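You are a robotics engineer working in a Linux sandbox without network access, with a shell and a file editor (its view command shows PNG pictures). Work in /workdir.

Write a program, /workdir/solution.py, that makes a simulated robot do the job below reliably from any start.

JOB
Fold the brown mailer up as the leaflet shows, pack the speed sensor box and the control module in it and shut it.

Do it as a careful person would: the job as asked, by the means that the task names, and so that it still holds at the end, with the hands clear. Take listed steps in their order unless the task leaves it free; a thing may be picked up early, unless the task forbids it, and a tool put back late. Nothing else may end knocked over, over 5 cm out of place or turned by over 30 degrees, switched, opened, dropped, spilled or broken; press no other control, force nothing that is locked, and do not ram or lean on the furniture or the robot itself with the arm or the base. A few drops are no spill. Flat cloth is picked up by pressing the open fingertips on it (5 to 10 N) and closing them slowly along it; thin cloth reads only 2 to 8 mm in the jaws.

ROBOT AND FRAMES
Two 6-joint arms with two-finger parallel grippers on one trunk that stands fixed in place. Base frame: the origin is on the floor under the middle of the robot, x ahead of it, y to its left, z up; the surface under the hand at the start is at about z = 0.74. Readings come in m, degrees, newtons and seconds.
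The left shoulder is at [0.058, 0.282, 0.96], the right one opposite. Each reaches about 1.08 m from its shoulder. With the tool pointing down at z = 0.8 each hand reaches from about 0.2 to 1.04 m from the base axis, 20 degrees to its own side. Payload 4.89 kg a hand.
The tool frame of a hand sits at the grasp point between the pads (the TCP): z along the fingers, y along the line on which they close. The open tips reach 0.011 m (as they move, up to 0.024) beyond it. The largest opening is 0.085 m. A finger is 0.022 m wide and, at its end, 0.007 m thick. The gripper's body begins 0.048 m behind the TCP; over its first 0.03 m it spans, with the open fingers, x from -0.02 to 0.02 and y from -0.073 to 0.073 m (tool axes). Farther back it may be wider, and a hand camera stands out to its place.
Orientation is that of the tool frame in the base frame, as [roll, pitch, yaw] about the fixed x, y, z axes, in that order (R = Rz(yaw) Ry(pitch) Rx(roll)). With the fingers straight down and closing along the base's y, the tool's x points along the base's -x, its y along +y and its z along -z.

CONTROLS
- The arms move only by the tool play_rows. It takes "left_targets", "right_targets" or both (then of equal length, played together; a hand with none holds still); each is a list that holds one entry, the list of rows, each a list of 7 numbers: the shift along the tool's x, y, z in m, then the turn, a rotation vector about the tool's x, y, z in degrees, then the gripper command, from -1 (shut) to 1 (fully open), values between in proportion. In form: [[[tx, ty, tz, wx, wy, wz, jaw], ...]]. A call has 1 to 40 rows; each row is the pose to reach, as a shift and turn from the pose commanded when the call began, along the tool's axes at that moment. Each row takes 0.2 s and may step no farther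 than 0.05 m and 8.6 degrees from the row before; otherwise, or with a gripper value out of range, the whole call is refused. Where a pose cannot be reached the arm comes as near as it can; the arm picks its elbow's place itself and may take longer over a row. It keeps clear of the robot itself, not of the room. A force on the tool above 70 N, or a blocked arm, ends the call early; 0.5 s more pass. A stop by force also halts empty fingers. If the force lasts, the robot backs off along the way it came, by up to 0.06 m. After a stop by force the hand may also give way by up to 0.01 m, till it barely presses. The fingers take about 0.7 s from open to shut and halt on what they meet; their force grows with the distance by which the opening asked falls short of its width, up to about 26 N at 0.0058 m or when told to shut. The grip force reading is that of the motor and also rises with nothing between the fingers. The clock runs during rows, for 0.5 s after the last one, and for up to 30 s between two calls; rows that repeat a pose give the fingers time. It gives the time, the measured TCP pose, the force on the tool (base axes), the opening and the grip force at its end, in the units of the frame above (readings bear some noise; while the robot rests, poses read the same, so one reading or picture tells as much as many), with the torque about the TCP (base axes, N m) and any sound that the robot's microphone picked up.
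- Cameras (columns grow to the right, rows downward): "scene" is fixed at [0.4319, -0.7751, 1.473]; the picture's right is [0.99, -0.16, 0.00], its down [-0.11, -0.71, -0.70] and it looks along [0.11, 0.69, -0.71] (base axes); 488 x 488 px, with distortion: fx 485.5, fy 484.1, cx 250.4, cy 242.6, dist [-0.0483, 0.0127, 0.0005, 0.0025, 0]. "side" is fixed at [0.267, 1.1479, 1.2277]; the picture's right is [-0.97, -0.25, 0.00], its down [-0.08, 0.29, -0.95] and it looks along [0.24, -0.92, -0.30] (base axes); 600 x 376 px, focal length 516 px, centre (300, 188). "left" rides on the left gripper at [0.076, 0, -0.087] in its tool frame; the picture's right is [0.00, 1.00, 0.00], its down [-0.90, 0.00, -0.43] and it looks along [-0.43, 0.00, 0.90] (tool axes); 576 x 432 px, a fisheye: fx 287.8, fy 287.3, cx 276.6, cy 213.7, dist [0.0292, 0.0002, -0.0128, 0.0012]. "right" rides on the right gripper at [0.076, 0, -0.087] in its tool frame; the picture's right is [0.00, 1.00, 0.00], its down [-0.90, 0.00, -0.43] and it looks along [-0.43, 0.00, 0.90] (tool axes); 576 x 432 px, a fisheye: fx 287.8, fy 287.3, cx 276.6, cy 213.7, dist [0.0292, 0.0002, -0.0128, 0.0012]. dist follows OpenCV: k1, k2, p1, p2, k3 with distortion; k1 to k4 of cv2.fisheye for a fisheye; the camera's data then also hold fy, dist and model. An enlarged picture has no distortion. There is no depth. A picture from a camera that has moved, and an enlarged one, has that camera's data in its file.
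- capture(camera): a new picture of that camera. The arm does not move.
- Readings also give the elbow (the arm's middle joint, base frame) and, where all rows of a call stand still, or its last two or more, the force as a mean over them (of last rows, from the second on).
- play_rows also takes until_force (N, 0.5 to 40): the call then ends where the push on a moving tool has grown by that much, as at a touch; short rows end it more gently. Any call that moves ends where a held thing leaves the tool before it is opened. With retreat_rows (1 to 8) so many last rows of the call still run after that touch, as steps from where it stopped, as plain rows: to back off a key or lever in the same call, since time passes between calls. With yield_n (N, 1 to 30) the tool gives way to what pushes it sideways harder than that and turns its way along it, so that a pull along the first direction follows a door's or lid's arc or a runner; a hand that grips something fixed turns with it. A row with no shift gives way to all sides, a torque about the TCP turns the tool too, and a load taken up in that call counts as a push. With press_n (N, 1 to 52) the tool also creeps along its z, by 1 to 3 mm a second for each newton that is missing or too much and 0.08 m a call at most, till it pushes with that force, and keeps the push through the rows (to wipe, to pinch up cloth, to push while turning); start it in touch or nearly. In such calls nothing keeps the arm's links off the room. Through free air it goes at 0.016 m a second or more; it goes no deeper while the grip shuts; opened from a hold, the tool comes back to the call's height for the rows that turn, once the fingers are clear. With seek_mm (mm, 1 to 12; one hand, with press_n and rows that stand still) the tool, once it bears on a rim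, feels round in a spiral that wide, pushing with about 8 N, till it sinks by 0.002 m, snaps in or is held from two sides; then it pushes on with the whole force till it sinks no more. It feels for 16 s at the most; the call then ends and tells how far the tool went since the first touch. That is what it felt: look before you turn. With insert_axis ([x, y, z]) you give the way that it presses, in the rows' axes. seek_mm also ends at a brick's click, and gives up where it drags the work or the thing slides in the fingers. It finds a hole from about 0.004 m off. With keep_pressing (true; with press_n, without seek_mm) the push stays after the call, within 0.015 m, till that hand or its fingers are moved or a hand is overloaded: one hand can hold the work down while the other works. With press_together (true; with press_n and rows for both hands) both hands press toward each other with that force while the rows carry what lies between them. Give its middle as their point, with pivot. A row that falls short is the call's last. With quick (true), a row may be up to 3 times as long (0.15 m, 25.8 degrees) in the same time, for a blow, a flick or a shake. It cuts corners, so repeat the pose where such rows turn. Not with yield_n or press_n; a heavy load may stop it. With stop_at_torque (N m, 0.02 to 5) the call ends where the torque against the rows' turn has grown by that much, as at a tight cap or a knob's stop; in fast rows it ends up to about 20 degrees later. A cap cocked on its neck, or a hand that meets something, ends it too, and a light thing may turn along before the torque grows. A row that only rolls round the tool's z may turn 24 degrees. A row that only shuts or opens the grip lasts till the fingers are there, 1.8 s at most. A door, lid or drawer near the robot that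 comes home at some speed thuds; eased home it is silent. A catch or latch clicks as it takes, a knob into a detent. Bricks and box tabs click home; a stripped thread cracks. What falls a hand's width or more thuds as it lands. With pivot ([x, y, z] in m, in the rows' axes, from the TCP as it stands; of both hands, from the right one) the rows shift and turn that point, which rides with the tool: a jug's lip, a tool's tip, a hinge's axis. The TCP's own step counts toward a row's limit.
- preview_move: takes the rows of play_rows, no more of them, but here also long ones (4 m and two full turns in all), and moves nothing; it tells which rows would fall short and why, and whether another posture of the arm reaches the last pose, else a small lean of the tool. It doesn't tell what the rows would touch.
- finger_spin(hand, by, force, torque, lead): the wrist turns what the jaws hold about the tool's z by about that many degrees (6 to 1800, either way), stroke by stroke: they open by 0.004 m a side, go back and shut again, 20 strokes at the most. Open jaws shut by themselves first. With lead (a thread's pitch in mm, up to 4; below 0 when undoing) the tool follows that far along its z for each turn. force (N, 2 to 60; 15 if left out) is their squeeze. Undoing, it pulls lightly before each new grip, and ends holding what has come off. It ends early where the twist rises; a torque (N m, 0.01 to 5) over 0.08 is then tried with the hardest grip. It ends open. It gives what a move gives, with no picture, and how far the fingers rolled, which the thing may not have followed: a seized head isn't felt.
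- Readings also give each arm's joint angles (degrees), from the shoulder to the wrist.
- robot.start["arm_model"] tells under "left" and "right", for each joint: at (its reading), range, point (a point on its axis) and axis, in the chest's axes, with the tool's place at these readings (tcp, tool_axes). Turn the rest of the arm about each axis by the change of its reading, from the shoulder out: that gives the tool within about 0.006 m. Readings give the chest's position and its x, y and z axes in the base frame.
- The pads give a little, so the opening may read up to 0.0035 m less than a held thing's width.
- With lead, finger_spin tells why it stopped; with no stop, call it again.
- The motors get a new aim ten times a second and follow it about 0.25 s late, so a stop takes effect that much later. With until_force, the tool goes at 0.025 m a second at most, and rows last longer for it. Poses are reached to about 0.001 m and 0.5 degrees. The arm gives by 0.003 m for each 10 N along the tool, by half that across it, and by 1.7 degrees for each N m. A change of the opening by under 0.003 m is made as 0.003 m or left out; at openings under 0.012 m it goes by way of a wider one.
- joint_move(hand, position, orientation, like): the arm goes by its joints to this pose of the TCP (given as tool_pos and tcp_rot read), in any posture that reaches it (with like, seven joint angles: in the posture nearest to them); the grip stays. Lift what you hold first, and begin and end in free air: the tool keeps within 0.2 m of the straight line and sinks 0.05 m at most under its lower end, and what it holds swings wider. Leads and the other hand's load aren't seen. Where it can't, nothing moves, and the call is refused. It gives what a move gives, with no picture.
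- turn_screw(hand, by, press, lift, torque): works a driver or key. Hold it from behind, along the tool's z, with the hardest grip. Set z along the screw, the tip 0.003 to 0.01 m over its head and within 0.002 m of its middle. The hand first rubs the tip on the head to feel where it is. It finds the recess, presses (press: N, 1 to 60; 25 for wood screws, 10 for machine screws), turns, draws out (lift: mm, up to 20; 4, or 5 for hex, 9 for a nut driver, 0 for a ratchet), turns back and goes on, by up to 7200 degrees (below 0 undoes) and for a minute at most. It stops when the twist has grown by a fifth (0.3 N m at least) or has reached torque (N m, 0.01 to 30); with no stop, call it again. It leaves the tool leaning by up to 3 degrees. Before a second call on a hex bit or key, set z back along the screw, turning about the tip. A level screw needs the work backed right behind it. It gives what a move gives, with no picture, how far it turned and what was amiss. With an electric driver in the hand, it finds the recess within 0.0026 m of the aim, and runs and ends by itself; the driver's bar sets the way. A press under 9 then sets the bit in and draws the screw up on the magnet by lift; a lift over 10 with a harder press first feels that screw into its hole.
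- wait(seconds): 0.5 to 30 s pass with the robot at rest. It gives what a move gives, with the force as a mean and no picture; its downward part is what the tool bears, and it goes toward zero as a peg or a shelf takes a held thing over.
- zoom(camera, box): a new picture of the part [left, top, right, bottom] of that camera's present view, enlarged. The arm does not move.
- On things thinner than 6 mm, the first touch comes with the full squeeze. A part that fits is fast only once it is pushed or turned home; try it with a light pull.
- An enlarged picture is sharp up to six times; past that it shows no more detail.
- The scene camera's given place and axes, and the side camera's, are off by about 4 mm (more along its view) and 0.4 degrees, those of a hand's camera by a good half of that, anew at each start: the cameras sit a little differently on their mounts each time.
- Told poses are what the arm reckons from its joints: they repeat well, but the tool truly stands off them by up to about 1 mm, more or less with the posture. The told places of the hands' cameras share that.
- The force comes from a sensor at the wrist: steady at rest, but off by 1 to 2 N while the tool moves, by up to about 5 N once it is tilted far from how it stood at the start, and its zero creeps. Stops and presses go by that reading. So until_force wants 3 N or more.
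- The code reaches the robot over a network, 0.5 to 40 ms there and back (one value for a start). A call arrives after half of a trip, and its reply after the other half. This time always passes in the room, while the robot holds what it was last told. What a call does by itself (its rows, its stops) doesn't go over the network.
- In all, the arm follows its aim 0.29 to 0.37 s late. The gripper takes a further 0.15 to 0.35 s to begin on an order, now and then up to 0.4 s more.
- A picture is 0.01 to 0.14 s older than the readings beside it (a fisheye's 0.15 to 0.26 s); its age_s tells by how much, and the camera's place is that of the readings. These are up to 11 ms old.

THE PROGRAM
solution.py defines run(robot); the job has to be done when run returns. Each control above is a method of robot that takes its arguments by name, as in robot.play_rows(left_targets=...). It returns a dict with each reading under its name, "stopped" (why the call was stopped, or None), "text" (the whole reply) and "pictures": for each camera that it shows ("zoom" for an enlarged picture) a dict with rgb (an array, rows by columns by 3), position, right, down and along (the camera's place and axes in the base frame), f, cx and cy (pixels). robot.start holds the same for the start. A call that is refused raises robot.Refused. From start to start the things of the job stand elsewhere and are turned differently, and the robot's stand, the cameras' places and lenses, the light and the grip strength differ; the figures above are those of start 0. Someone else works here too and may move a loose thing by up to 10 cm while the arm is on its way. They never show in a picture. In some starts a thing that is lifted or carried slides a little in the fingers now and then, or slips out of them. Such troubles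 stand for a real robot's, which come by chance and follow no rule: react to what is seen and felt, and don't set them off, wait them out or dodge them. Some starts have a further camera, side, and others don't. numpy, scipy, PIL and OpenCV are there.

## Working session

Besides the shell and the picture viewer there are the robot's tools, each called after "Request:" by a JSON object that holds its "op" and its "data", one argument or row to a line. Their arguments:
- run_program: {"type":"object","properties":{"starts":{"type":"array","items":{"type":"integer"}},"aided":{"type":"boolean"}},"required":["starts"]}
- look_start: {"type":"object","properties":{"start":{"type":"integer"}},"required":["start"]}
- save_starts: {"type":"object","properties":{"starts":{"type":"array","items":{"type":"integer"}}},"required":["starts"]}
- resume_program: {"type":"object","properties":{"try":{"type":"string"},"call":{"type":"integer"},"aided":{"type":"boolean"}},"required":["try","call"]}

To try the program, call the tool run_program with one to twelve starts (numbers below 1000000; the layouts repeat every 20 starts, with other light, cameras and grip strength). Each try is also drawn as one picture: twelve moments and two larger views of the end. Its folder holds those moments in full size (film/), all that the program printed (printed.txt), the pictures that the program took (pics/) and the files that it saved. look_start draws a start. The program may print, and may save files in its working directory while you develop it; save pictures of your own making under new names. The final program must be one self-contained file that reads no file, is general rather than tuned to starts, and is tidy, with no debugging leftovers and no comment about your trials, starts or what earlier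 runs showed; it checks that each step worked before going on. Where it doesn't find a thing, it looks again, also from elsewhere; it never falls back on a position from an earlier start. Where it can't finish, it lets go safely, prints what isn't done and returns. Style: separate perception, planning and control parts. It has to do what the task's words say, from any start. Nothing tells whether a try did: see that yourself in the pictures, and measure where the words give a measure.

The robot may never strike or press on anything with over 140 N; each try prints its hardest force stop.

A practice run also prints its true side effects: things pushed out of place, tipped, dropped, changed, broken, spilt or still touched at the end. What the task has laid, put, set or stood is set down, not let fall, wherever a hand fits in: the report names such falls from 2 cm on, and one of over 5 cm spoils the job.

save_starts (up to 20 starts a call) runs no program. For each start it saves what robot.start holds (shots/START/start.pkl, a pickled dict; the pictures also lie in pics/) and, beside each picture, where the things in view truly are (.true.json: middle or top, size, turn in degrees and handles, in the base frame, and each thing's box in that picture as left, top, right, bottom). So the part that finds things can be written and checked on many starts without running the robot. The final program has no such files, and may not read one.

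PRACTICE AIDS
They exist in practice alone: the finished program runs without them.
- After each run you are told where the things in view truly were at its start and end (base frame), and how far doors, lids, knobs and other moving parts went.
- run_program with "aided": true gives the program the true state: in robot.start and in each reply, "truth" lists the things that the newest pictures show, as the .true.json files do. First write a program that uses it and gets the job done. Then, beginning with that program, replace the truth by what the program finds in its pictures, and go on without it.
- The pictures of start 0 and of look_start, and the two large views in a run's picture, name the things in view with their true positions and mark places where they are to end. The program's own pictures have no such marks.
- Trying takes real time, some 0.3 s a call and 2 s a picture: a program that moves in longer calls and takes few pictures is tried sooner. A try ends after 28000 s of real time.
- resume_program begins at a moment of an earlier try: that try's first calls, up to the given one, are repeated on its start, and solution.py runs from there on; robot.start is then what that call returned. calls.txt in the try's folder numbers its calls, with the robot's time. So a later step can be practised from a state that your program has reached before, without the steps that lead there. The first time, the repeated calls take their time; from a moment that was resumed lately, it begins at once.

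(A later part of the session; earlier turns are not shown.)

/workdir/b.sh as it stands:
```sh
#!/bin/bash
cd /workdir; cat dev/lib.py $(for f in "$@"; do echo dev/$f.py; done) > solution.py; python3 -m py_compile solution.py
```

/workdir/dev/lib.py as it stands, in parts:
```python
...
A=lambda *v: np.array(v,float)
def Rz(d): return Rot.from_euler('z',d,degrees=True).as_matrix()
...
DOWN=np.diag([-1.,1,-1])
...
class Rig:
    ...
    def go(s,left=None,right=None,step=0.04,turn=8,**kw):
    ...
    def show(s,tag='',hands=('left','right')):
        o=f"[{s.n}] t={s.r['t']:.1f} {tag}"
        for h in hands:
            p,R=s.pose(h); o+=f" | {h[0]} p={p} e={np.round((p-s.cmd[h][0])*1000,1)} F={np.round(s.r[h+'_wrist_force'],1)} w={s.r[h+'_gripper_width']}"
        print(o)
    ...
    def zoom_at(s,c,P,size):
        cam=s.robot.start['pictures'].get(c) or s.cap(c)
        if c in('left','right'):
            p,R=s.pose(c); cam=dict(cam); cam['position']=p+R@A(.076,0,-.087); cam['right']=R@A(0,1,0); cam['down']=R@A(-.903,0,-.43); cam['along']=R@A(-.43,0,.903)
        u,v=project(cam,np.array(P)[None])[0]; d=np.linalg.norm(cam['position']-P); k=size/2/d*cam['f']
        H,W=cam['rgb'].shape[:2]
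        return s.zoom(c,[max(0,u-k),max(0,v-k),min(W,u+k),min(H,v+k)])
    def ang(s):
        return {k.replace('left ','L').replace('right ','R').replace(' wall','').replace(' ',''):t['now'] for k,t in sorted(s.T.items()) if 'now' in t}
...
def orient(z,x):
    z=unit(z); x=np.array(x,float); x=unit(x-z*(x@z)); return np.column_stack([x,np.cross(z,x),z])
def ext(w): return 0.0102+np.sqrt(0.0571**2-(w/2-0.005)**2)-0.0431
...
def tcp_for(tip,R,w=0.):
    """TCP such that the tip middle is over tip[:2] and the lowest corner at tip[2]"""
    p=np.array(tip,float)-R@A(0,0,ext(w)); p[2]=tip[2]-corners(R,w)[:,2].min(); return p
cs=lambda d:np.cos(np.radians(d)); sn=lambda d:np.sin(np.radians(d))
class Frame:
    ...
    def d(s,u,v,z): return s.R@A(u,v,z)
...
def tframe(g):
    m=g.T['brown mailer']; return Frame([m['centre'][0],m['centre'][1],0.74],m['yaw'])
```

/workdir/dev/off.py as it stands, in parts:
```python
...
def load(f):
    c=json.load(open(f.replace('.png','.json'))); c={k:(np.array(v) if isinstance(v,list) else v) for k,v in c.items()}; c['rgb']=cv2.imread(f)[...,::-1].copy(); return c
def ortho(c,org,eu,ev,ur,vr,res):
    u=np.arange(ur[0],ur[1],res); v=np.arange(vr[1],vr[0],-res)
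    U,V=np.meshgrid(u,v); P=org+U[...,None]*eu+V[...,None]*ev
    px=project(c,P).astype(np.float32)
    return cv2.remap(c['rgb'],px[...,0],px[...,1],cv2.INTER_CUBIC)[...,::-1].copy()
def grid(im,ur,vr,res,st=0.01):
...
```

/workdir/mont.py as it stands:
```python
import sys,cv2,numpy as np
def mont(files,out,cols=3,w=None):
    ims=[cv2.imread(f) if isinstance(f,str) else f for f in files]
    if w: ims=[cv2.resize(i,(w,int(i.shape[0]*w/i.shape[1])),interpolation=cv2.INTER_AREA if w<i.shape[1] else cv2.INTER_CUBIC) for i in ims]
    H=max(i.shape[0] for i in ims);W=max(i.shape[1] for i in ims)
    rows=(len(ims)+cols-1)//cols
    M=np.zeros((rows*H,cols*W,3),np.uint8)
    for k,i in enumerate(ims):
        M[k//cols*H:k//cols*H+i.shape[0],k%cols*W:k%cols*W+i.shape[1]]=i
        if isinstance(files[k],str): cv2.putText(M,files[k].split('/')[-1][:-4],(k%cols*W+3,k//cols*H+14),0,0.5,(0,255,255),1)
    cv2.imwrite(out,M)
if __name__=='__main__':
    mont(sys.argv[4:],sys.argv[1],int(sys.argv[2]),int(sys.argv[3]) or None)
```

Request:
{"op": "run_program", "data": {
  "starts": [0],
  "aided": true
}}

```text
start 0: the program ran to its end; ended at 34 s after 27 calls; force stops 0; side effects: wj mailer is still touched; picture: runs/008_start0/film.png
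truly, at the start (base frame, m): brown mailer middle [0.51, 0.011, 0.741], turned -92.0 degrees; speed sensor box middle [0.476, 0.281, 0.749], turned -130.0 degrees; brown mailer inside top [0.514, 0.01, 0.743], turned -92.0 degrees; control module middle [0.516, -0.385, 0.749], turned 117.0 degrees; brown mailer left inner wall middle [0.517, 0.195, 0.741], turned to -0.0 degrees (shut 90.0, open 0.0); brown mailer left wall top middle [0.516, 0.162, 0.741], turned to -0.0 degrees (shut 90.0, open 0.0); brown mailer left back ear middle [0.594, 0.115, 0.741], turned to 0.0 degrees (shut 90.0, open 0.0); brown mailer left outer wall middle [0.515, 0.129, 0.741], turned to -0.0 degrees (shut 90.0, open 0.0); brown mailer left lid wing middle [0.675, 0.103, 0.741], turned to 0.0 degrees (shut 90.0, open 0.0); brown mailer left front ear middle [0.434, 0.121, 0.741], turned to -0.0 degrees (shut 90.0, open 0.0); brown mailer right inner wall middle [0.502, -0.174, 0.741], turned to -0.0 degrees (shut 90.0, open 0.0); brown mailer back wall middle [0.591, 0.007, 0.741], turned to -0.0 degrees (shut 90.0, open 0.0); brown mailer lid middle [0.671, 0.004, 0.741], turned to -0.0 degrees (shut 90.0, open 0.0); brown mailer right wall top middle [0.504, -0.141, 0.741], turned to -0.0 degrees (shut 90.0, open 0.0); brown mailer tuck flap middle [0.747, 0.001, 0.741], turned to -0.0 degrees (shut 90.0, open 0.0); brown mailer right back ear middle [0.585, -0.1, 0.741], turned to 0.0 degrees (shut 90.0, open 0.0)
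truly, at the end (base frame, m): brown mailer middle [0.513, 0.012, 0.741], turned -91.0 degrees; speed sensor box middle [0.476, 0.281, 0.749], turned -130.0 degrees; brown mailer inside top [0.517, 0.011, 0.743], turned -91.0 degrees; control module middle [0.516, -0.385, 0.749], turned 117.0 degrees; brown mailer left outer wall middle [0.516, 0.13, 0.742], turned to 0.0 degrees (shut 90.0, open 0.0); brown mailer back wall middle [0.595, 0.01, 0.742], turned to 0.0 degrees (shut 90.0, open 0.0); brown mailer front wall middle [0.432, 0.013, 0.742], turned to 0.2 degrees (shut 90.0, open 0.0); brown mailer left back ear middle [0.595, 0.117, 0.742], turned to 0.0 degrees (shut 90.0, open 0.0); brown mailer left front ear middle [0.435, 0.121, 0.742], turned to 0.0 degrees (shut 90.0, open 0.0); brown mailer left wall top middle [0.516, 0.163, 0.742], turned to 0.0 degrees (shut 90.0, open 0.0); brown mailer left inner wall middle [0.517, 0.196, 0.742], turned to 0.0 degrees (shut 90.0, open 0.0); brown mailer right front ear middle [0.431, -0.094, 0.742], turned to 0.0 degrees (shut 90.0, open 0.0); brown mailer left lid wing middle [0.677, 0.107, 0.742], turned to 0.0 degrees (shut 90.0, open 0.0); brown mailer lid middle [0.674, 0.008, 0.742], turned to -0.0 degrees (shut 90.0, open 0.0); brown mailer right outer wall middle [0.511, -0.107, 0.742], turned to 0.2 degrees (shut 90.0, open 0.0); brown mailer right back ear middle [0.591, -0.098, 0.742], turned to 0.0 degrees (shut 90.0, open 0.0)
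truly, parts that move: brown mailer left inner wall turns from 90 (shut) to 0 (open) degrees: -0 at the start, -0 to -0 on the way, 0 at the end; brown mailer left wall top turns from 90 (shut) to 0 (open) degrees: -0 at the start, -0 to -0 on the way, 0 at the end; brown mailer left back ear turns from 90 (shut) to 0 (open) degrees: 0 at the start, 0 to 0 on the way, 0 at the end; brown mailer left outer wall turns from 90 (shut) to 0 (open) degrees: -0 at the start, -0 to -0 on the way, 0 at the end; brown mailer left lid wing turns from 90 (shut) to 0 (open) degrees: 0 at the start, 0 to 0 on the way, 0 at the end; brown mailer left front ear turns from 90 (shut) to 0 (open) degrees: -0 at the start, -0 to -0 on the way, 0 at the end; brown mailer right inner wall turns from 90 (shut) to 0 (open) degrees: -0 at the start, -0 to -0 on the way, -0 at the end; brown mailer back wall turns from 90 (shut) to 0 (open) degrees: -0 at the start, -0 to -0 on the way, 0 at the end
[3] t=7.5  | l p=[0.5132 0.0624 0.7624] e=[ 1.1 -0.2 17.2] F=[-4.7 -1.9 46.5] w=0.0636 | r p=[ 0.3788 -0.0041  0.8642] e=[-0.5 -0.1  0.2] F=[0.1 0.1 0.1] w=0.0
[5] t=11.3  | r p=[ 0.3897 -0.0049  0.7647] e=[-5.6 -0.3  0.4] F=[-16.5  -0.7   4.9] w=0.0
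  4 1.3 [  3.1 -15.1  -0.2] rad 15.1 tan 0.5
  8 5.5 [  2.9 -14.2  -1.2] rad 14.0 tan 2.6
  12 9.1 [  3.3 -13.   -0.7] rad 12.7 tan 2.7
  16 12.7 [  3.8 -14.   -0.8] rad 13.4 tan 3.8
  20 0.2 [ 0.7 -0.7 -0.1] rad 0.7 tan 0.1
  25 0.2 [0.2 0.  0.3] rad -0.0 tan -0.3
  30 0.2 [-0.1  0.1 -0.2] rad -0.1 tan 0.2
  40 0.2 [0.4 0.  0.6] rad -0.0 tan -0.6
  50 0.2 [1.2 0.6 0.6] rad -0.6 tan -0.6
  60 0.2 [1.1 0.3 0.8] rad -0.3 tan -0.8
0.2
```

```bash
cd /workdir; python3 -c "
import sys; sys.path.insert(0,'dev')
from off import *
ims=[]
for i in range(20):
    acc=None
    for c in ['scene']:
        im=ortho(load(f'shots/{i}/pics/000_{c}.png'),A(0,0,.74),A(0,-1,0),A(1,0,0),(-.6,.6),(.1,1.1),.003)
    for x in np.arange(.2,1.1,.1): cv2.line(im,(0,int((1.1-x)/.003)),(8,int((1.1-x)/.003)),(0,255,255),1); cv2.putText(im,'%.1f'%x,(9,int((1.1-x)/.003)+4),0,.35,(0,255,255))
    cv2.putText(im,str(i),(180,20),0,.7,(0,0,255),2)
    ims.append(im)
cv2.imwrite('v/a.png',np.vstack([np.hstack(ims[r*5:r*5+5]) for r in range(4)]))
"
```

```text
(no output)
```

View /workdir/v/a.png

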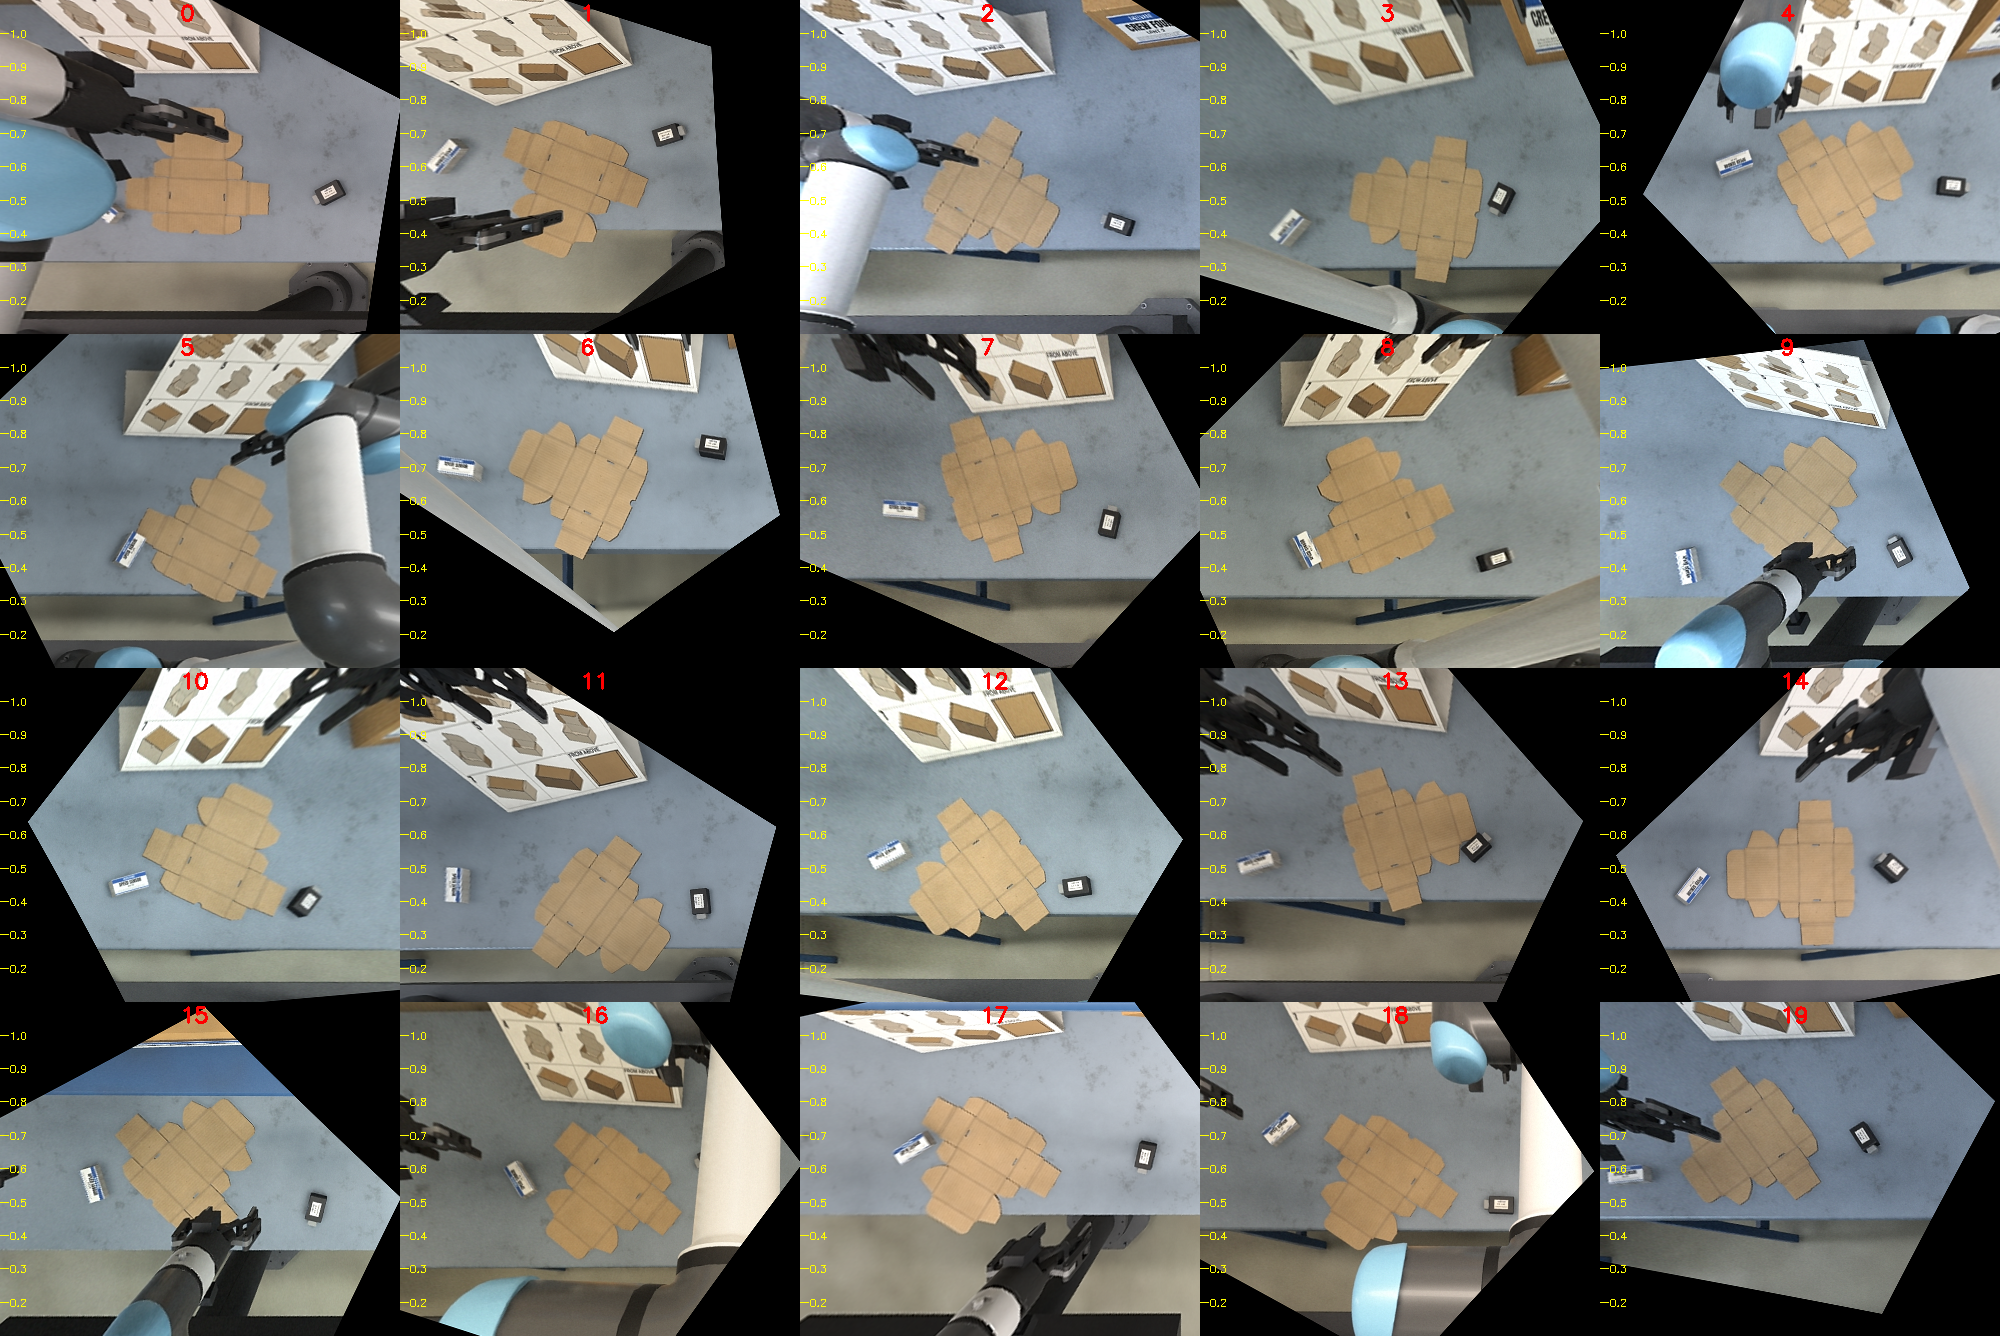

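```bash
cd /workdir; cat > dev/e3.py <<'E'
def run(robot):
    g=Rig(robot)
    M=Frame([.510,.0108,.74],-92.3)
    RL=orient(M.d(sn(50),0,-cs(50)),M.d(-1,0,0)); w=.05
    RR=orient(M.d(0,sn(25),-cs(25)),M.d(0,-1,0))
    g.go(left=[(tcp_for(M(-.04,.02,.06),RL,w),RL,w)],right=[(A(.3,-.25,.9),DOWN,0.)])
    g.go(left=[(tcp_for(M(-.04,.02,.008),RL,w),RL,w)])
    g.go(left=[(tcp_for(M(-.04,.02,-.005),RL,w),)],step=.005);g.show()
    M=Frame([.405,.0108,.74],-92.3)
    g.go(left=[(tcp_for(M(-.04,.02,-.005),RL,w),)],step=.01);g.show()
    g.go(left=[(tcp_for(M(-.04,.02,-.012),RL,w),)],step=.005);g.show()
    g.zoom_at('scene',M(0,-.05,.02),.25); print(g.T['brown mailer'])
    M=tframe(g)
    u=.05; L=.0595
    def P(v,z,t=25):
        R=orient(M.d(0,sn(t),-cs(t)),M.d(0,-1,0))
        return (M(u,v,z)-R@A(-.011,0,ext(0)-.012),R,0.)
    g.go(right=[P(-.14,.08),P(-.125,.0),P(-.112,0)]); g.show()
    def rd(a):
        g.zoom_at('right',M(u,-.0515-L*cs(a),L*sn(a)),.06)
        F=M.R.T@g.r['right_wrist_force']; th=g.ang().get('front')
        print(a,th,np.round(F,1),'tan',round(-F[1]*sn(th)-F[2]*cs(th),1))
    pa=0
    for a in(10,20,30,45,60,30,60,90,70,50,90,120,100,80,60):
        g.go(right=[P(-.0515-L*cs(b),L*sn(b),25) for b in np.linspace(pa,a,int(abs(a-pa)/4)+2)[1:]]); pa=a; rd(a)
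    g.go(right=[P(-.13,.06),P(-.14,.1)]); rd(60)
    robot.wait(seconds=10); rd(60)
    robot.wait(seconds=30); rd(60)
    g.zoom_at('side',M(0,-.05,.02),.3)
E
./b.sh e3
```

```text
(no output)
```

Request:
{"op": "run_program", "data": {
  "starts": [0],
  "aided": true
}}

```text
start 0: the program ran to its end; ended at 84 s after 44 calls; force stops 1, the hardest at 204 N; side effects: wj mailer is still touched; picture: runs/009_start0/film.png
truly, at the start (base frame, m): brown mailer middle [0.51, 0.011, 0.741], turned -92.0 degrees; speed sensor box middle [0.476, 0.281, 0.749], turned -130.0 degrees; brown mailer inside top [0.514, 0.01, 0.743], turned -92.0 degrees; control module middle [0.516, -0.385, 0.749], turned 117.0 degrees; brown mailer left inner wall middle [0.517, 0.195, 0.741], turned to -0.0 degrees (shut 90.0, open 0.0); brown mailer left wall top middle [0.516, 0.162, 0.741], turned to -0.0 degrees (shut 90.0, open 0.0); brown mailer left back ear middle [0.594, 0.115, 0.741], turned to 0.0 degrees (shut 90.0, open 0.0); brown mailer left outer wall middle [0.515, 0.129, 0.741], turned to -0.0 degrees (shut 90.0, open 0.0); brown mailer left lid wing middle [0.675, 0.103, 0.741], turned to 0.0 degrees (shut 90.0, open 0.0); brown mailer left front ear middle [0.434, 0.121, 0.741], turned to -0.0 degrees (shut 90.0, open 0.0); brown mailer right inner wall middle [0.502, -0.174, 0.741], turned to -0.0 degrees (shut 90.0, open 0.0); brown mailer back wall middle [0.591, 0.007, 0.741], turned to -0.0 degrees (shut 90.0, open 0.0); brown mailer lid middle [0.671, 0.004, 0.741], turned to -0.0 degrees (shut 90.0, open 0.0); brown mailer right wall top middle [0.504, -0.141, 0.741], turned to -0.0 degrees (shut 90.0, open 0.0); brown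 mailer tuck flap middle [0.747, 0.001, 0.741], turned to -0.0 degrees (shut 90.0, open 0.0); brown mailer right back ear middle [0.585, -0.1, 0.741], turned to 0.0 degrees (shut 90.0, open 0.0)
truly, at the end (base frame, m): brown mailer middle [0.433, 0.009, 0.741], turned -88.0 degrees; speed sensor box middle [0.476, 0.281, 0.749], turned -130.0 degrees; brown mailer inside top [0.437, 0.009, 0.743], turned -88.0 degrees; control module middle [0.516, -0.385, 0.749], turned 117.0 degrees; brown mailer left outer wall middle [0.43, 0.127, 0.741], turned to 0.0 degrees (shut 90.0, open 0.0); brown mailer left wall top middle [0.429, 0.16, 0.741], turned to -0.0 degrees (shut 90.0, open 0.0); brown mailer left front ear middle [0.35, 0.114, 0.742], turned to 0.0 degrees (shut 90.0, open 0.0); brown mailer left back ear middle [0.51, 0.118, 0.742], turned to 0.0 degrees (shut 90.0, open 0.0); brown mailer front wall middle [0.352, 0.006, 0.742], turned to 0.1 degrees (shut 90.0, open 0.0); brown mailer back wall middle [0.515, 0.011, 0.742], turned to 0.0 degrees (shut 90.0, open 0.0); brown mailer left inner wall middle [0.428, 0.193, 0.741], turned to 0.0 degrees (shut 90.0, open 0.0); brown mailer right front ear middle [0.356, -0.101, 0.742], turned to 0.0 degrees (shut 90.0, open 0.0); brown mailer left lid wing middle [0.592, 0.112, 0.742], turned to 0.0 degrees (shut 90.0, open 0.0); brown mailer lid middle [0.594, 0.013, 0.742], turned to -0.0 degrees (shut 90.0, open 0.0); brown mailer right outer wall middle [0.436, -0.11, 0.742], turned to 0.1 degrees (shut 90.0, open 0.0); brown mailer right back ear middle [0.516, -0.097, 0.742], turned to 0.0 degrees (shut 90.0, open 0.0)
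truly, parts that move: brown mailer left inner wall turns from 90 (shut) to 0 (open) degrees: -0 at the start, -0 to -0 on the way, 0 at the end; brown mailer left wall top turns from 90 (shut) to 0 (open) degrees: -0 at the start, -0 to -0 on the way, -0 at the end; brown mailer left back ear turns from 90 (shut) to 0 (open) degrees: 0 at the start, 0 to 0 on the way, 0 at the end; brown mailer left outer wall turns from 90 (shut) to 0 (open) degrees: -0 at the start, -0 to -0 on the way, 0 at the end; brown mailer left lid wing turns from 90 (shut) to 0 (open) degrees: 0 at the start, 0 to 0 on the way, 0 at the end; brown mailer left front ear turns from 90 (shut) to 0 (open) degrees: -0 at the start, -0 to -0 on the way, 0 at the end; brown mailer right inner wall turns from 90 (shut) to 0 (open) degrees: -0 at the start, -0 to -0 on the way, -0 at the end; brown mailer back wall turns from 90 (shut) to 0 (open) degrees: -0 at the start, -0 to -0 on the way, 0 at the end
[3] t=6.5  | l p=[0.5328 0.0651 0.763 ] e=[ 0.6 -0.6  6.3] F=[-0.5 -1.6 16.4] w=0.0532 | r p=[ 0.2997 -0.2504  0.8998] e=[-0.3 -0.4 -0.2] F=[ 0.  -0.6  0.2] w=0.0
[4] t=10.0  | l p=[0.4304 0.0671 0.7632] e=[3.2 1.4 6.5] F=[ 7.2  0.7 16.5] w=0.0517 | r p=[ 0.2999 -0.2503  0.8998] e=[-0.1 -0.3 -0.2] F=[ 0.1 -0.3  0.4] w=0.0
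[5] t=11.0  | l p=[0.4301 0.0672 0.7623] e=[ 2.9  1.5 12.6] F=[ 1.7  1.3 36.4] w=0.0521 | r p=[ 0.2996 -0.2503  0.8999] e=[-0.4 -0.3 -0.1] F=[-0.1 -0.3  0.2] w=0.0
{'name': 'brown mailer', 'centre': [0.435, 0.009, 0.741], 'size': [0.176, 0.103, 0.003], 'yaw': -89.0, 'tilt': 0, 'foot_top_z': [0.74, 0.743]}
STOP stopped in row 10 (right hand): the force on the tool passed its limit at 204 N (the readings are from after the stop); the commanded pose is now the measured one
[7] t=13.6  | l p=[0.4305 0.0679 0.7636] e=[ 3.3  2.2 13.9] F=[-0.3  2.7  2.9] w=0.0496 | r p=[ 0.2938 -0.0434  0.7588] e=[0. 0. 0.] F=[-1.3  0.9  1.3] w=0.0
10 0.1 [  0.4 -30.9  20.9] tan -20.8
20 0.1 [-1.3 -1.3  1.2] tan -1.2
30 0.1 [-0.7 -0.8 -0.9] tan 0.9
45 0.1 [-0.7 -1.2 -0.9] tan 0.9
60 0.1 [-0.8 -0.8 -1. ] tan 1.0
30 0.1 [-0.7 -0.5 -0.2] tan 0.2
60 0.1 [-1.  -1.4 -1.1] tan 1.1
90 0.1 [-0.7 -1.2 -0.3] tan 0.3
70 0.1 [-0.5 -0.3 -0.3] tan 0.3
50 0.1 [-0.3 -0.4 -0.6] tan 0.6
90 0.1 [-0.6 -0.9 -0.3] tan 0.3
120 0.1 [-1.  -1.  -0.2] tan 0.2
100 0.1 [-0.7 -0.1 -1.1] tan 1.1
80 0.1 [-1.1 -0.8 -0.5] tan 0.5
60 0.1 [-0.8 -0.7  0.3] tan -0.3
60 0.1 [-0.8 -1.  -1.3] tan 1.3
60 0.1 [-0.8 -1.  -1.3] tan 1.3
60 0.1 [-0.8 -1.  -1.3] tan 1.3
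```

```bash
cd /workdir; cat > dev/e4.py <<'E'
def run(robot):
    g=Rig(robot)
    M=Frame([.510,.0108,.74],-92.3)
    # right camera looks along +y at the left hand
    RR=orient(A(0,cs(25),-sn(25))*1,A(0,0,1)); RR=orient(A(0,cs(10),-sn(10)),A(0,0,1))
    g.go(left=[(A(.5,.15,.9),DOWN,.085)],right=[(A(.5,-.2,1.0),DOWN),(A(.5,-.12,.92),RR)]); g.show()
    for yaw,w in[(0,0.),(90,0.),(90,.085)]:
        g.go(left=[(A(.5,.15,.9),Rz(yaw)@DOWN,w)]*1+[(None,)]*4)
        g.zoom_at('right',A(.5,.15,.98),.28)
        g.zoom_at('right',A(.5,.15,.91),.12)
    g.go(right=[(A(.5,-.3,1.0),DOWN)])
    w=.07;R=DOWN
    g.go(left=[(tcp_for(M(0,.02,.1),R,w),R,w),(tcp_for(M(0,.02,.01),R,w),R,w)])
    g.go(left=[(tcp_for(M(0,.02,-.001),R,w),)],step=.003);g.show('',['left'])
    M=Frame([.405,.0108,.74],-92.3)
    g.go(left=[(tcp_for(M(0,.02,-.001),R,w),)],step=.01);g.show('',['left'])
    g.zoom_at('scene',M(0,-.05,.02),.25); print(g.T['brown mailer'])
E
./b.sh e4
```

```text
(no output)
```

Request:
{"op": "run_program", "data": {
  "starts": [0],
  "aided": true
}}

```text
start 0: the program ran to its end; ended at 27 s after 15 calls; force stops 0; side effects: wj mailer is still touched; picture: runs/010_start0/film.png
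truly, at the start (base frame, m): brown mailer middle [0.51, 0.011, 0.741], turned -92.0 degrees; speed sensor box middle [0.476, 0.281, 0.749], turned -130.0 degrees; brown mailer inside top [0.514, 0.01, 0.743], turned -92.0 degrees; control module middle [0.516, -0.385, 0.749], turned 117.0 degrees; brown mailer left inner wall middle [0.517, 0.195, 0.741], turned to -0.0 degrees (shut 90.0, open 0.0); brown mailer left wall top middle [0.516, 0.162, 0.741], turned to -0.0 degrees (shut 90.0, open 0.0); brown mailer left back ear middle [0.594, 0.115, 0.741], turned to 0.0 degrees (shut 90.0, open 0.0); brown mailer left outer wall middle [0.515, 0.129, 0.741], turned to -0.0 degrees (shut 90.0, open 0.0); brown mailer left lid wing middle [0.675, 0.103, 0.741], turned to 0.0 degrees (shut 90.0, open 0.0); brown mailer left front ear middle [0.434, 0.121, 0.741], turned to -0.0 degrees (shut 90.0, open 0.0); brown mailer right inner wall middle [0.502, -0.174, 0.741], turned to -0.0 degrees (shut 90.0, open 0.0); brown mailer back wall middle [0.591, 0.007, 0.741], turned to -0.0 degrees (shut 90.0, open 0.0); brown mailer lid middle [0.671, 0.004, 0.741], turned to -0.0 degrees (shut 90.0, open 0.0); brown mailer right wall top middle [0.504, -0.141, 0.741], turned to -0.0 degrees (shut 90.0, open 0.0); brown mailer tuck flap middle [0.747, 0.001, 0.741], turned to -0.0 degrees (shut 90.0, open 0.0); brown mailer right back ear middle [0.585, -0.1, 0.741], turned to 0.0 degrees (shut 90.0, open 0.0)
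truly, at the end (base frame, m): brown mailer middle [0.415, 0.009, 0.741], turned -92.0 degrees; speed sensor box middle [0.476, 0.281, 0.749], turned -130.0 degrees; brown mailer inside top [0.419, 0.009, 0.743], turned -92.0 degrees; control module middle [0.516, -0.385, 0.749], turned 117.0 degrees; brown mailer back wall middle [0.497, 0.006, 0.742], turned to 0.0 degrees (shut 90.0, open 0.0); brown mailer front wall middle [0.334, 0.012, 0.742], turned to 0.1 degrees (shut 90.0, open 0.0); brown mailer left outer wall middle [0.42, 0.128, 0.742], turned to 0.0 degrees (shut 90.0, open 0.0); brown mailer right outer wall middle [0.411, -0.109, 0.742], turned to 0.0 degrees (shut 90.0, open 0.0); brown mailer left back ear middle [0.5, 0.113, 0.742], turned to 0.1 degrees (shut 90.0, open 0.0); brown mailer right back ear middle [0.491, -0.101, 0.742], turned to 0.0 degrees (shut 90.0, open 0.0); brown mailer left front ear middle [0.34, 0.12, 0.742], turned to 0.0 degrees (shut 90.0, open 0.0); brown mailer right front ear middle [0.331, -0.095, 0.742], turned to 0.0 degrees (shut 90.0, open 0.0); brown mailer lid middle [0.577, 0.003, 0.742], turned to -0.0 degrees (shut 90.0, open 0.0); brown mailer left wall top middle [0.421, 0.161, 0.742], turned to 0.0 degrees (shut 90.0, open 0.0); brown mailer right wall top middle [0.41, -0.143, 0.742], turned to 0.0 degrees (shut 90.0, open 0.0); brown mailer left lid wing middle [0.581, 0.102, 0.742], turned to 0.0 degrees (shut 90.0, open 0.0)
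truly, parts that move: brown mailer left inner wall turns from 90 (shut) to 0 (open) degrees: -0 at the start, -0 to -0 on the way, -0 at the end; brown mailer left wall top turns from 90 (shut) to 0 (open) degrees: -0 at the start, -0 to -0 on the way, 0 at the end; brown mailer left back ear turns from 90 (shut) to 0 (open) degrees: 0 at the start, 0 to 0.1 on the way, 0.1 at the end; brown mailer left outer wall turns from 90 (shut) to 0 (open) degrees: -0 at the start, -0 to -0 on the way, 0 at the end; brown mailer left lid wing turns from 90 (shut) to 0 (open) degrees: 0 at the start, 0 to 0 on the way, 0 at the end; brown mailer left front ear turns from 90 (shut) to 0 (open) degrees: -0 at the start, -0 to -0 on the way, 0 at the end; brown mailer right inner wall turns from 90 (shut) to 0 (open) degrees: -0 at the start, -0 to -0 on the way, -0 at the end; brown mailer back wall turns from 90 (shut) to 0 (open) degrees: -0 at the start, -0 to -0 on the way, 0 at the end
[1] t=4.7  | l p=[0.5004 0.1501 0.9   ] e=[0.4 0.1 0. ] F=[0.3 0.1 0.7] w=0.0851 | r p=[ 0.5002 -0.1201  0.9202] e=[ 0.2 -0.1  0.2] F=[0.1 2.4 0.7] w=0.0851
[13] t=23.2  | l p=[0.5307 0.0097 0.7605] e=[ 0.7 -0.3  5.8] F=[-2.5 -1.  12.8] w=0.0629
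[14] t=26.8  | l p=[0.4264 0.01   0.7579] e=[1.4 0.  3.2] F=[2.6 0.3 7.6] w=0.0709
{'name': 'brown mailer', 'centre': [0.415, 0.009, 0.741], 'size': [0.176, 0.103, 0.003], 'yaw': -92.0, 'tilt': 0, 'foot_top_z': [0.74, 0.743]}
```

```bash
cd /workdir; d=$(ls -d runs/* | tail -1); f=($d/pics/*zoom.png); python3 mont.py v/a.png 3 0 ${f[0]} ${f[2]} ${f[4]} ${f[1]} ${f[3]} ${f[5]}
```

```text
(no output)
```

View /workdir/v/a.png

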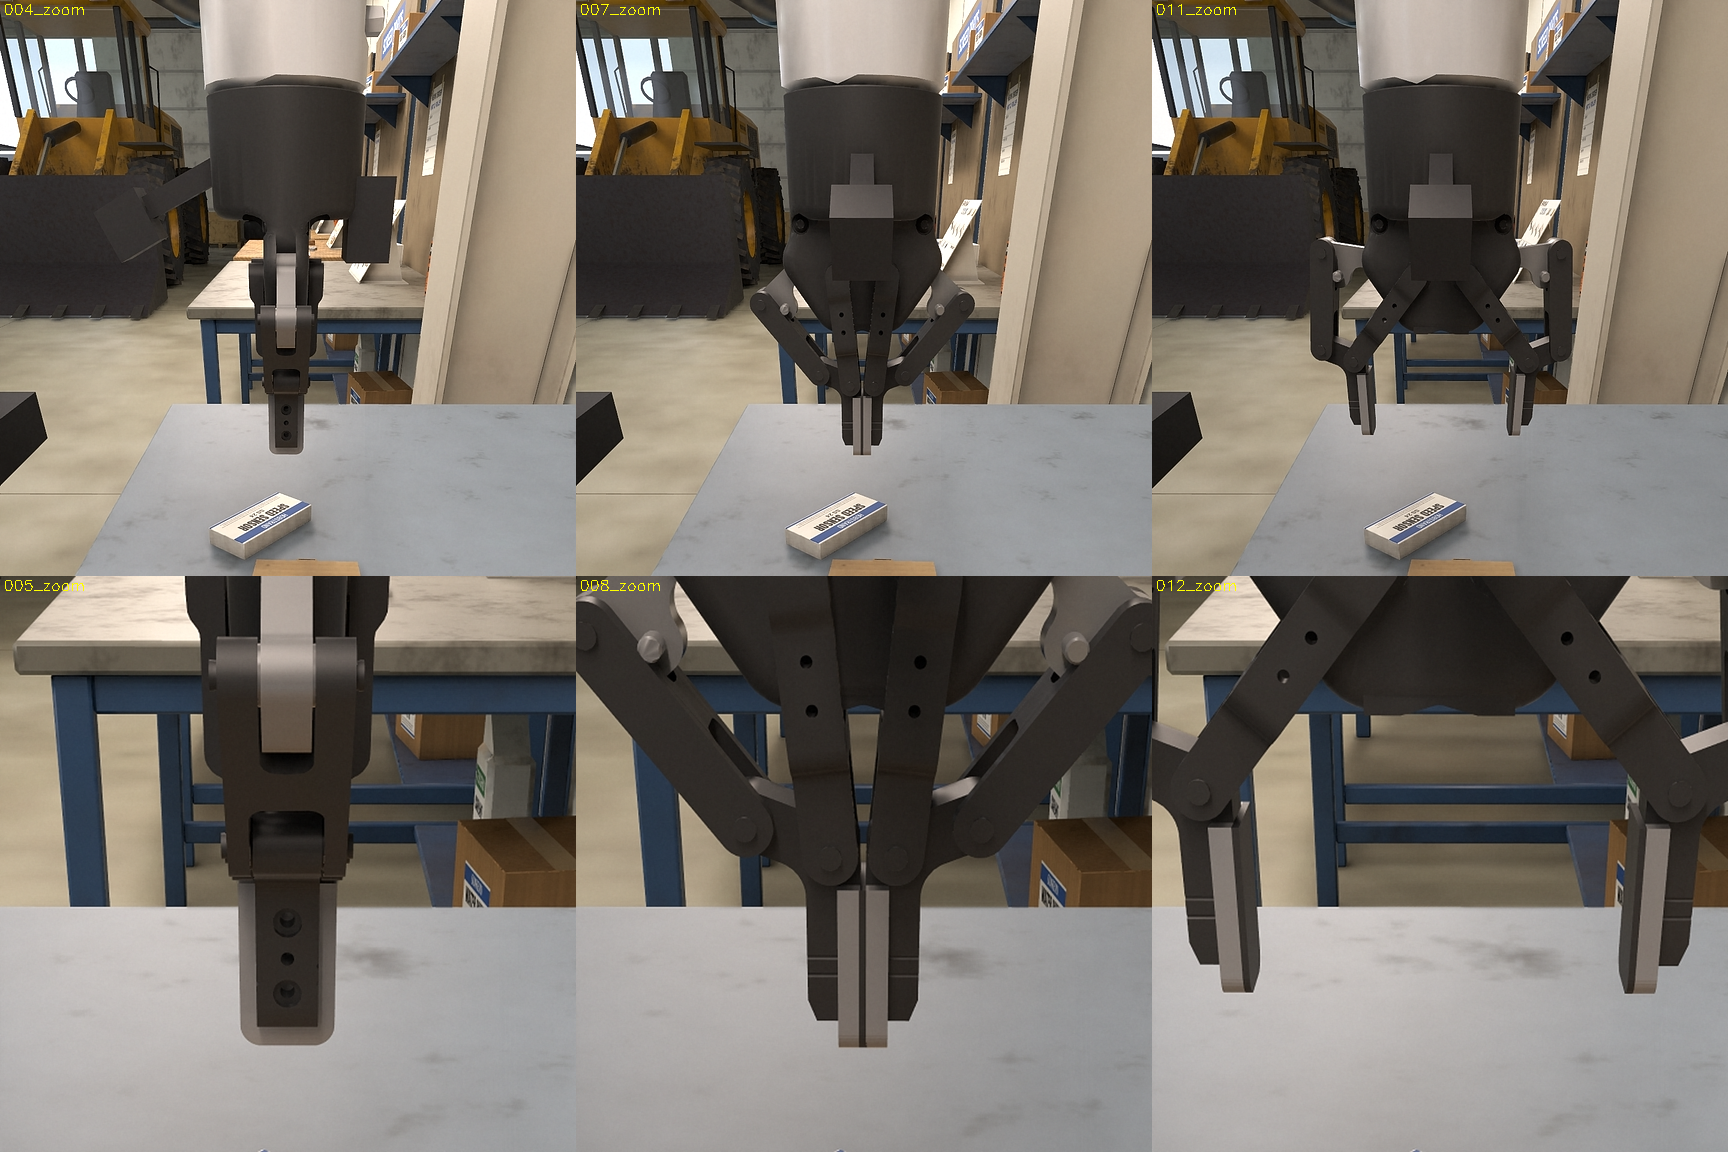

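```bash
cd /workdir; cat > dev/e3.py <<'E'
def run(robot):
    g=Rig(robot)
    M=Frame([.510,.0108,.74],-92.3)
    w=.085;R=DOWN
    g.go(left=[(tcp_for(M(0,.02,.1),R,w),R,w),(tcp_for(M(0,.02,.01),R,w),R,w)],right=[(A(.3,-.35,.9),DOWN,0.)])
    g.go(left=[(tcp_for(M(0,.02,.0),R,w),)],step=.003);g.show('',['left'])
    M=Frame([.395,.0108,.74],-92.3)
    g.go(left=[(tcp_for(M(0,.02,.0),R,w),)],step=.01);g.show('',['left'])
    g.go(left=[(tcp_for(M(0,.02,.05),R,w),)])
    g.zoom_at('scene',M(0,-.05,.02),.25); print(g.T['brown mailer']['centre'])
    M=tframe(g)
    RL=orient(M.d(sn(55),0,-cs(55)),M.d(-1,0,0)); w=.0
    g.go(left=[(tcp_for(M(-.03,-.025,.06),RL,w),RL,w),(tcp_for(M(-.03,-.025,.008),RL,w),RL,w)])
    g.go(left=[(tcp_for(M(-.03,-.025,-.012),RL,w),)],step=.003);g.show()
    u=.03; L=.0595
    def P(v,z,t=25):
        R=orient(M.d(0,sn(t),-cs(t)),M.d(0,-1,0))
        return (M(u,v,z)-R@A(-.011,0,ext(0)-.012),R,0.)
    g.go(right=[P(-.14,.08),P(-.13,.03)]);g.go(right=[P(-.125,.0),P(-.112,0)],step=.005); g.show()
    def rd(a):
        g.zoom_at('right',M(u,-.0515-L*cs(a),L*sn(a)),.06)
        F=M.R.T@g.r['right_wrist_force']; th=g.ang().get('front')
        print(a,th,np.round(F,1),'tan',round(-F[1]*sn(th)-F[2]*cs(th),1))
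    pa=0
    for a in(10,20,30,45,60,40,20,60,90,70,50,30):
        g.go(right=[P(-.0515-L*cs(b),L*sn(b),25) for b in np.linspace(pa,a,int(abs(a-pa)/4)+2)[1:]]); pa=a; rd(a)
    g.go(right=[P(-.13,.04),P(-.14,.1)]); rd(60)
    robot.wait(seconds=10); rd(60)
    robot.wait(seconds=30); rd(60)
    g.zoom_at('side',M(0,-.05,.02),.3)
E
./b.sh e3
```

```text
(no output)
```

Request:
{"op": "run_program", "data": {
  "starts": [0],
  "aided": true
}}

```text
start 0: the program ran to its end; ended at 83 s after 40 calls; force stops 0; side effects: wj mailer is still touched; wj mailer left inner is still touched; picture: runs/011_start0/film.png
truly, at the start (base frame, m): brown mailer middle [0.51, 0.011, 0.741], turned -92.0 degrees; speed sensor box middle [0.476, 0.281, 0.749], turned -130.0 degrees; brown mailer inside top [0.514, 0.01, 0.743], turned -92.0 degrees; control module middle [0.516, -0.385, 0.749], turned 117.0 degrees; brown mailer left inner wall middle [0.517, 0.195, 0.741], turned to -0.0 degrees (shut 90.0, open 0.0); brown mailer left wall top middle [0.516, 0.162, 0.741], turned to -0.0 degrees (shut 90.0, open 0.0); brown mailer left back ear middle [0.594, 0.115, 0.741], turned to 0.0 degrees (shut 90.0, open 0.0); brown mailer left outer wall middle [0.515, 0.129, 0.741], turned to -0.0 degrees (shut 90.0, open 0.0); brown mailer left lid wing middle [0.675, 0.103, 0.741], turned to 0.0 degrees (shut 90.0, open 0.0); brown mailer left front ear middle [0.434, 0.121, 0.741], turned to -0.0 degrees (shut 90.0, open 0.0); brown mailer right inner wall middle [0.502, -0.174, 0.741], turned to -0.0 degrees (shut 90.0, open 0.0); brown mailer back wall middle [0.591, 0.007, 0.741], turned to -0.0 degrees (shut 90.0, open 0.0); brown mailer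 lid middle [0.671, 0.004, 0.741], turned to -0.0 degrees (shut 90.0, open 0.0); brown mailer right wall top middle [0.504, -0.141, 0.741], turned to -0.0 degrees (shut 90.0, open 0.0); brown mailer tuck flap middle [0.747, 0.001, 0.741], turned to -0.0 degrees (shut 90.0, open 0.0); brown mailer right back ear middle [0.585, -0.1, 0.741], turned to 0.0 degrees (shut 90.0, open 0.0)
truly, at the end (base frame, m): brown mailer middle [0.412, 0.009, 0.741], turned -91.0 degrees; speed sensor box middle [0.476, 0.281, 0.749], turned -130.0 degrees; brown mailer inside top [0.416, 0.009, 0.743], turned -91.0 degrees; control module middle [0.516, -0.385, 0.749], turned 117.0 degrees; brown mailer left outer wall middle [0.414, 0.128, 0.741], turned to -0.0 degrees (shut 90.0, open 0.0); brown mailer front wall middle [0.331, 0.011, 0.742], turned to 0.0 degrees (shut 90.0, open 0.0); brown mailer left front ear middle [0.334, 0.118, 0.742], turned to 0.0 degrees (shut 90.0, open 0.0); brown mailer left wall top middle [0.415, 0.161, 0.741], turned to -0.1 degrees (shut 90.0, open 0.0); brown mailer back wall middle [0.493, 0.008, 0.742], turned to -0.0 degrees (shut 90.0, open 0.0); brown mailer left back ear middle [0.494, 0.115, 0.742], turned to 0.0 degrees (shut 90.0, open 0.0); brown mailer left inner wall middle [0.415, 0.193, 0.741], turned to 0.1 degrees (shut 90.0, open 0.0); brown mailer right front ear middle [0.33, -0.097, 0.742], turned to 0.0 degrees (shut 90.0, open 0.0); brown mailer right outer wall middle [0.409, -0.109, 0.742], turned to 0.0 degrees (shut 90.0, open 0.0); brown mailer right back ear middle [0.49, -0.1, 0.742], turned to 0.0 degrees (shut 90.0, open 0.0); brown mailer left lid wing middle [0.575, 0.105, 0.742], turned to 0.0 degrees (shut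 90.0, open 0.0); brown mailer lid middle [0.573, 0.006, 0.742], turned to 0.0 degrees (shut 90.0, open 0.0)
truly, parts that move: brown mailer left inner wall turns from 90 (shut) to 0 (open) degrees: -0 at the start, -0 to 0.1 on the way, 0.1 at the end; brown mailer left wall top turns from 90 (shut) to 0 (open) degrees: -0 at the start, -0.1 to -0 on the way, -0.1 at the end; brown mailer left back ear turns from 90 (shut) to 0 (open) degrees: 0 at the start, 0 to 0.1 on the way, 0 at the end; brown mailer left outer wall turns from 90 (shut) to 0 (open) degrees: -0 at the start, -0 to -0 on the way, -0 at the end; brown mailer left lid wing turns from 90 (shut) to 0 (open) degrees: 0 at the start, 0 to 0 on the way, 0 at the end; brown mailer left front ear turns from 90 (shut) to 0 (open) degrees: -0 at the start, -0 to -0 on the way, 0 at the end; brown mailer right inner wall turns from 90 (shut) to 0 (open) degrees: -0 at the start, -0 to -0 on the way, -0 at the end; brown mailer back wall turns from 90 (shut) to 0 (open) degrees: -0 at the start, -0 to -0 on the way, -0 at the end
[2] t=4.5  | l p=[0.53   0.0102 0.7532] e=[0.  0.2 3. ] F=[-1.9  0.7  9.1] w=0.0857
[3] t=7.5  | l p=[0.4163 0.0101 0.7533] e=[1.3 0.1 3.1] F=[2.3 0.7 6.5] w=0.0857
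[0.411, 0.009, 0.742]
[7] t=14.3  | l p=[0.3862 0.0594 0.7645] e=[-0.7  0.3 13.7] F=[-4.3 -1.9 46. ] w=0.0 | r p=[ 0.3002 -0.35    0.9001] e=[0.2 0.  0.1] F=[0. 0. 0.] w=0.0
[9] t=18.5  | l p=[0.3863 0.0594 0.7645] e=[-0.6  0.3 13.7] F=[-4.5 -1.5 46. ] w=0.0 | r p=[ 0.2675 -0.0182  0.7628] e=[-16.    0.6  16.6] F=[-1.   0.7  0. ] w=0.0
10 0.0 [-0.9 -1.  -0.3] tan 0.3
20 0.0 [-0.7 -1.1 -0.9] tan 0.9
30 0.0 [-0.9 -0.7 -0.8] tan 0.8
45 0.0 [-1.1 -0.8 -0.8] tan 0.8
60 0.0 [-0.7 -1.2 -0.3] tan 0.3
40 0.0 [-0.6 -0.4  0.3] tan -0.3
20 0.0 [-0.5 -0.6  0.6] tan -0.6
60 0.0 [-0.6 -1.1 -0.6] tan 0.6
90 0.0 [-0.7 -1.5 -0.8] tan 0.8
70 0.0 [-0.7 -0.4 -0.3] tan 0.3
50 0.0 [-0.4 -0.4 -0.6] tan 0.6
30 0.0 [-0.7 -0.5 -0.3] tan 0.3
60 0.0 [-1.  -0.9 -1.2] tan 1.2
60 0.0 [-1.  -0.9 -1.2] tan 1.2
60 0.0 [-1.  -0.9 -1.2] tan 1.2
```

```bash
cd /workdir; python3 -c "
import sys; sys.path.insert(0,'dev')
from off import *
ims=[]
for n in ['004','007','011']:
    c=load(f'runs/010_start0/pics/{n}_zoom.png'); c['rgb']=(255*(c['rgb']/255.)**.6).astype(np.uint8)
    ur=(-.11,.09);vr=(-.04,.2)
    ims.append(grid(ortho(c,A(.5,.15,.9),A(1,0,0),A(0,0,1),ur,vr,.00033),ur,vr,.00033))
cv2.imwrite('v/a.png',np.hstack(ims))
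"; tail -n +1 runs/011_start0/calls.txt | head -14
```

```text
1 3.1 s play_rows
2 4.5 s play_rows
3 7.5 s play_rows
4 8.6 s play_rows
5 8.6 s zoom
6 12.2 s play_rows
7 14.3 s play_rows
8 17.1 s play_rows
9 18.5 s play_rows
10 19.8 s play_rows
11 19.8 s zoom
12 21.0 s play_rows
13 21.0 s zoom
14 22.3 s play_rows
```

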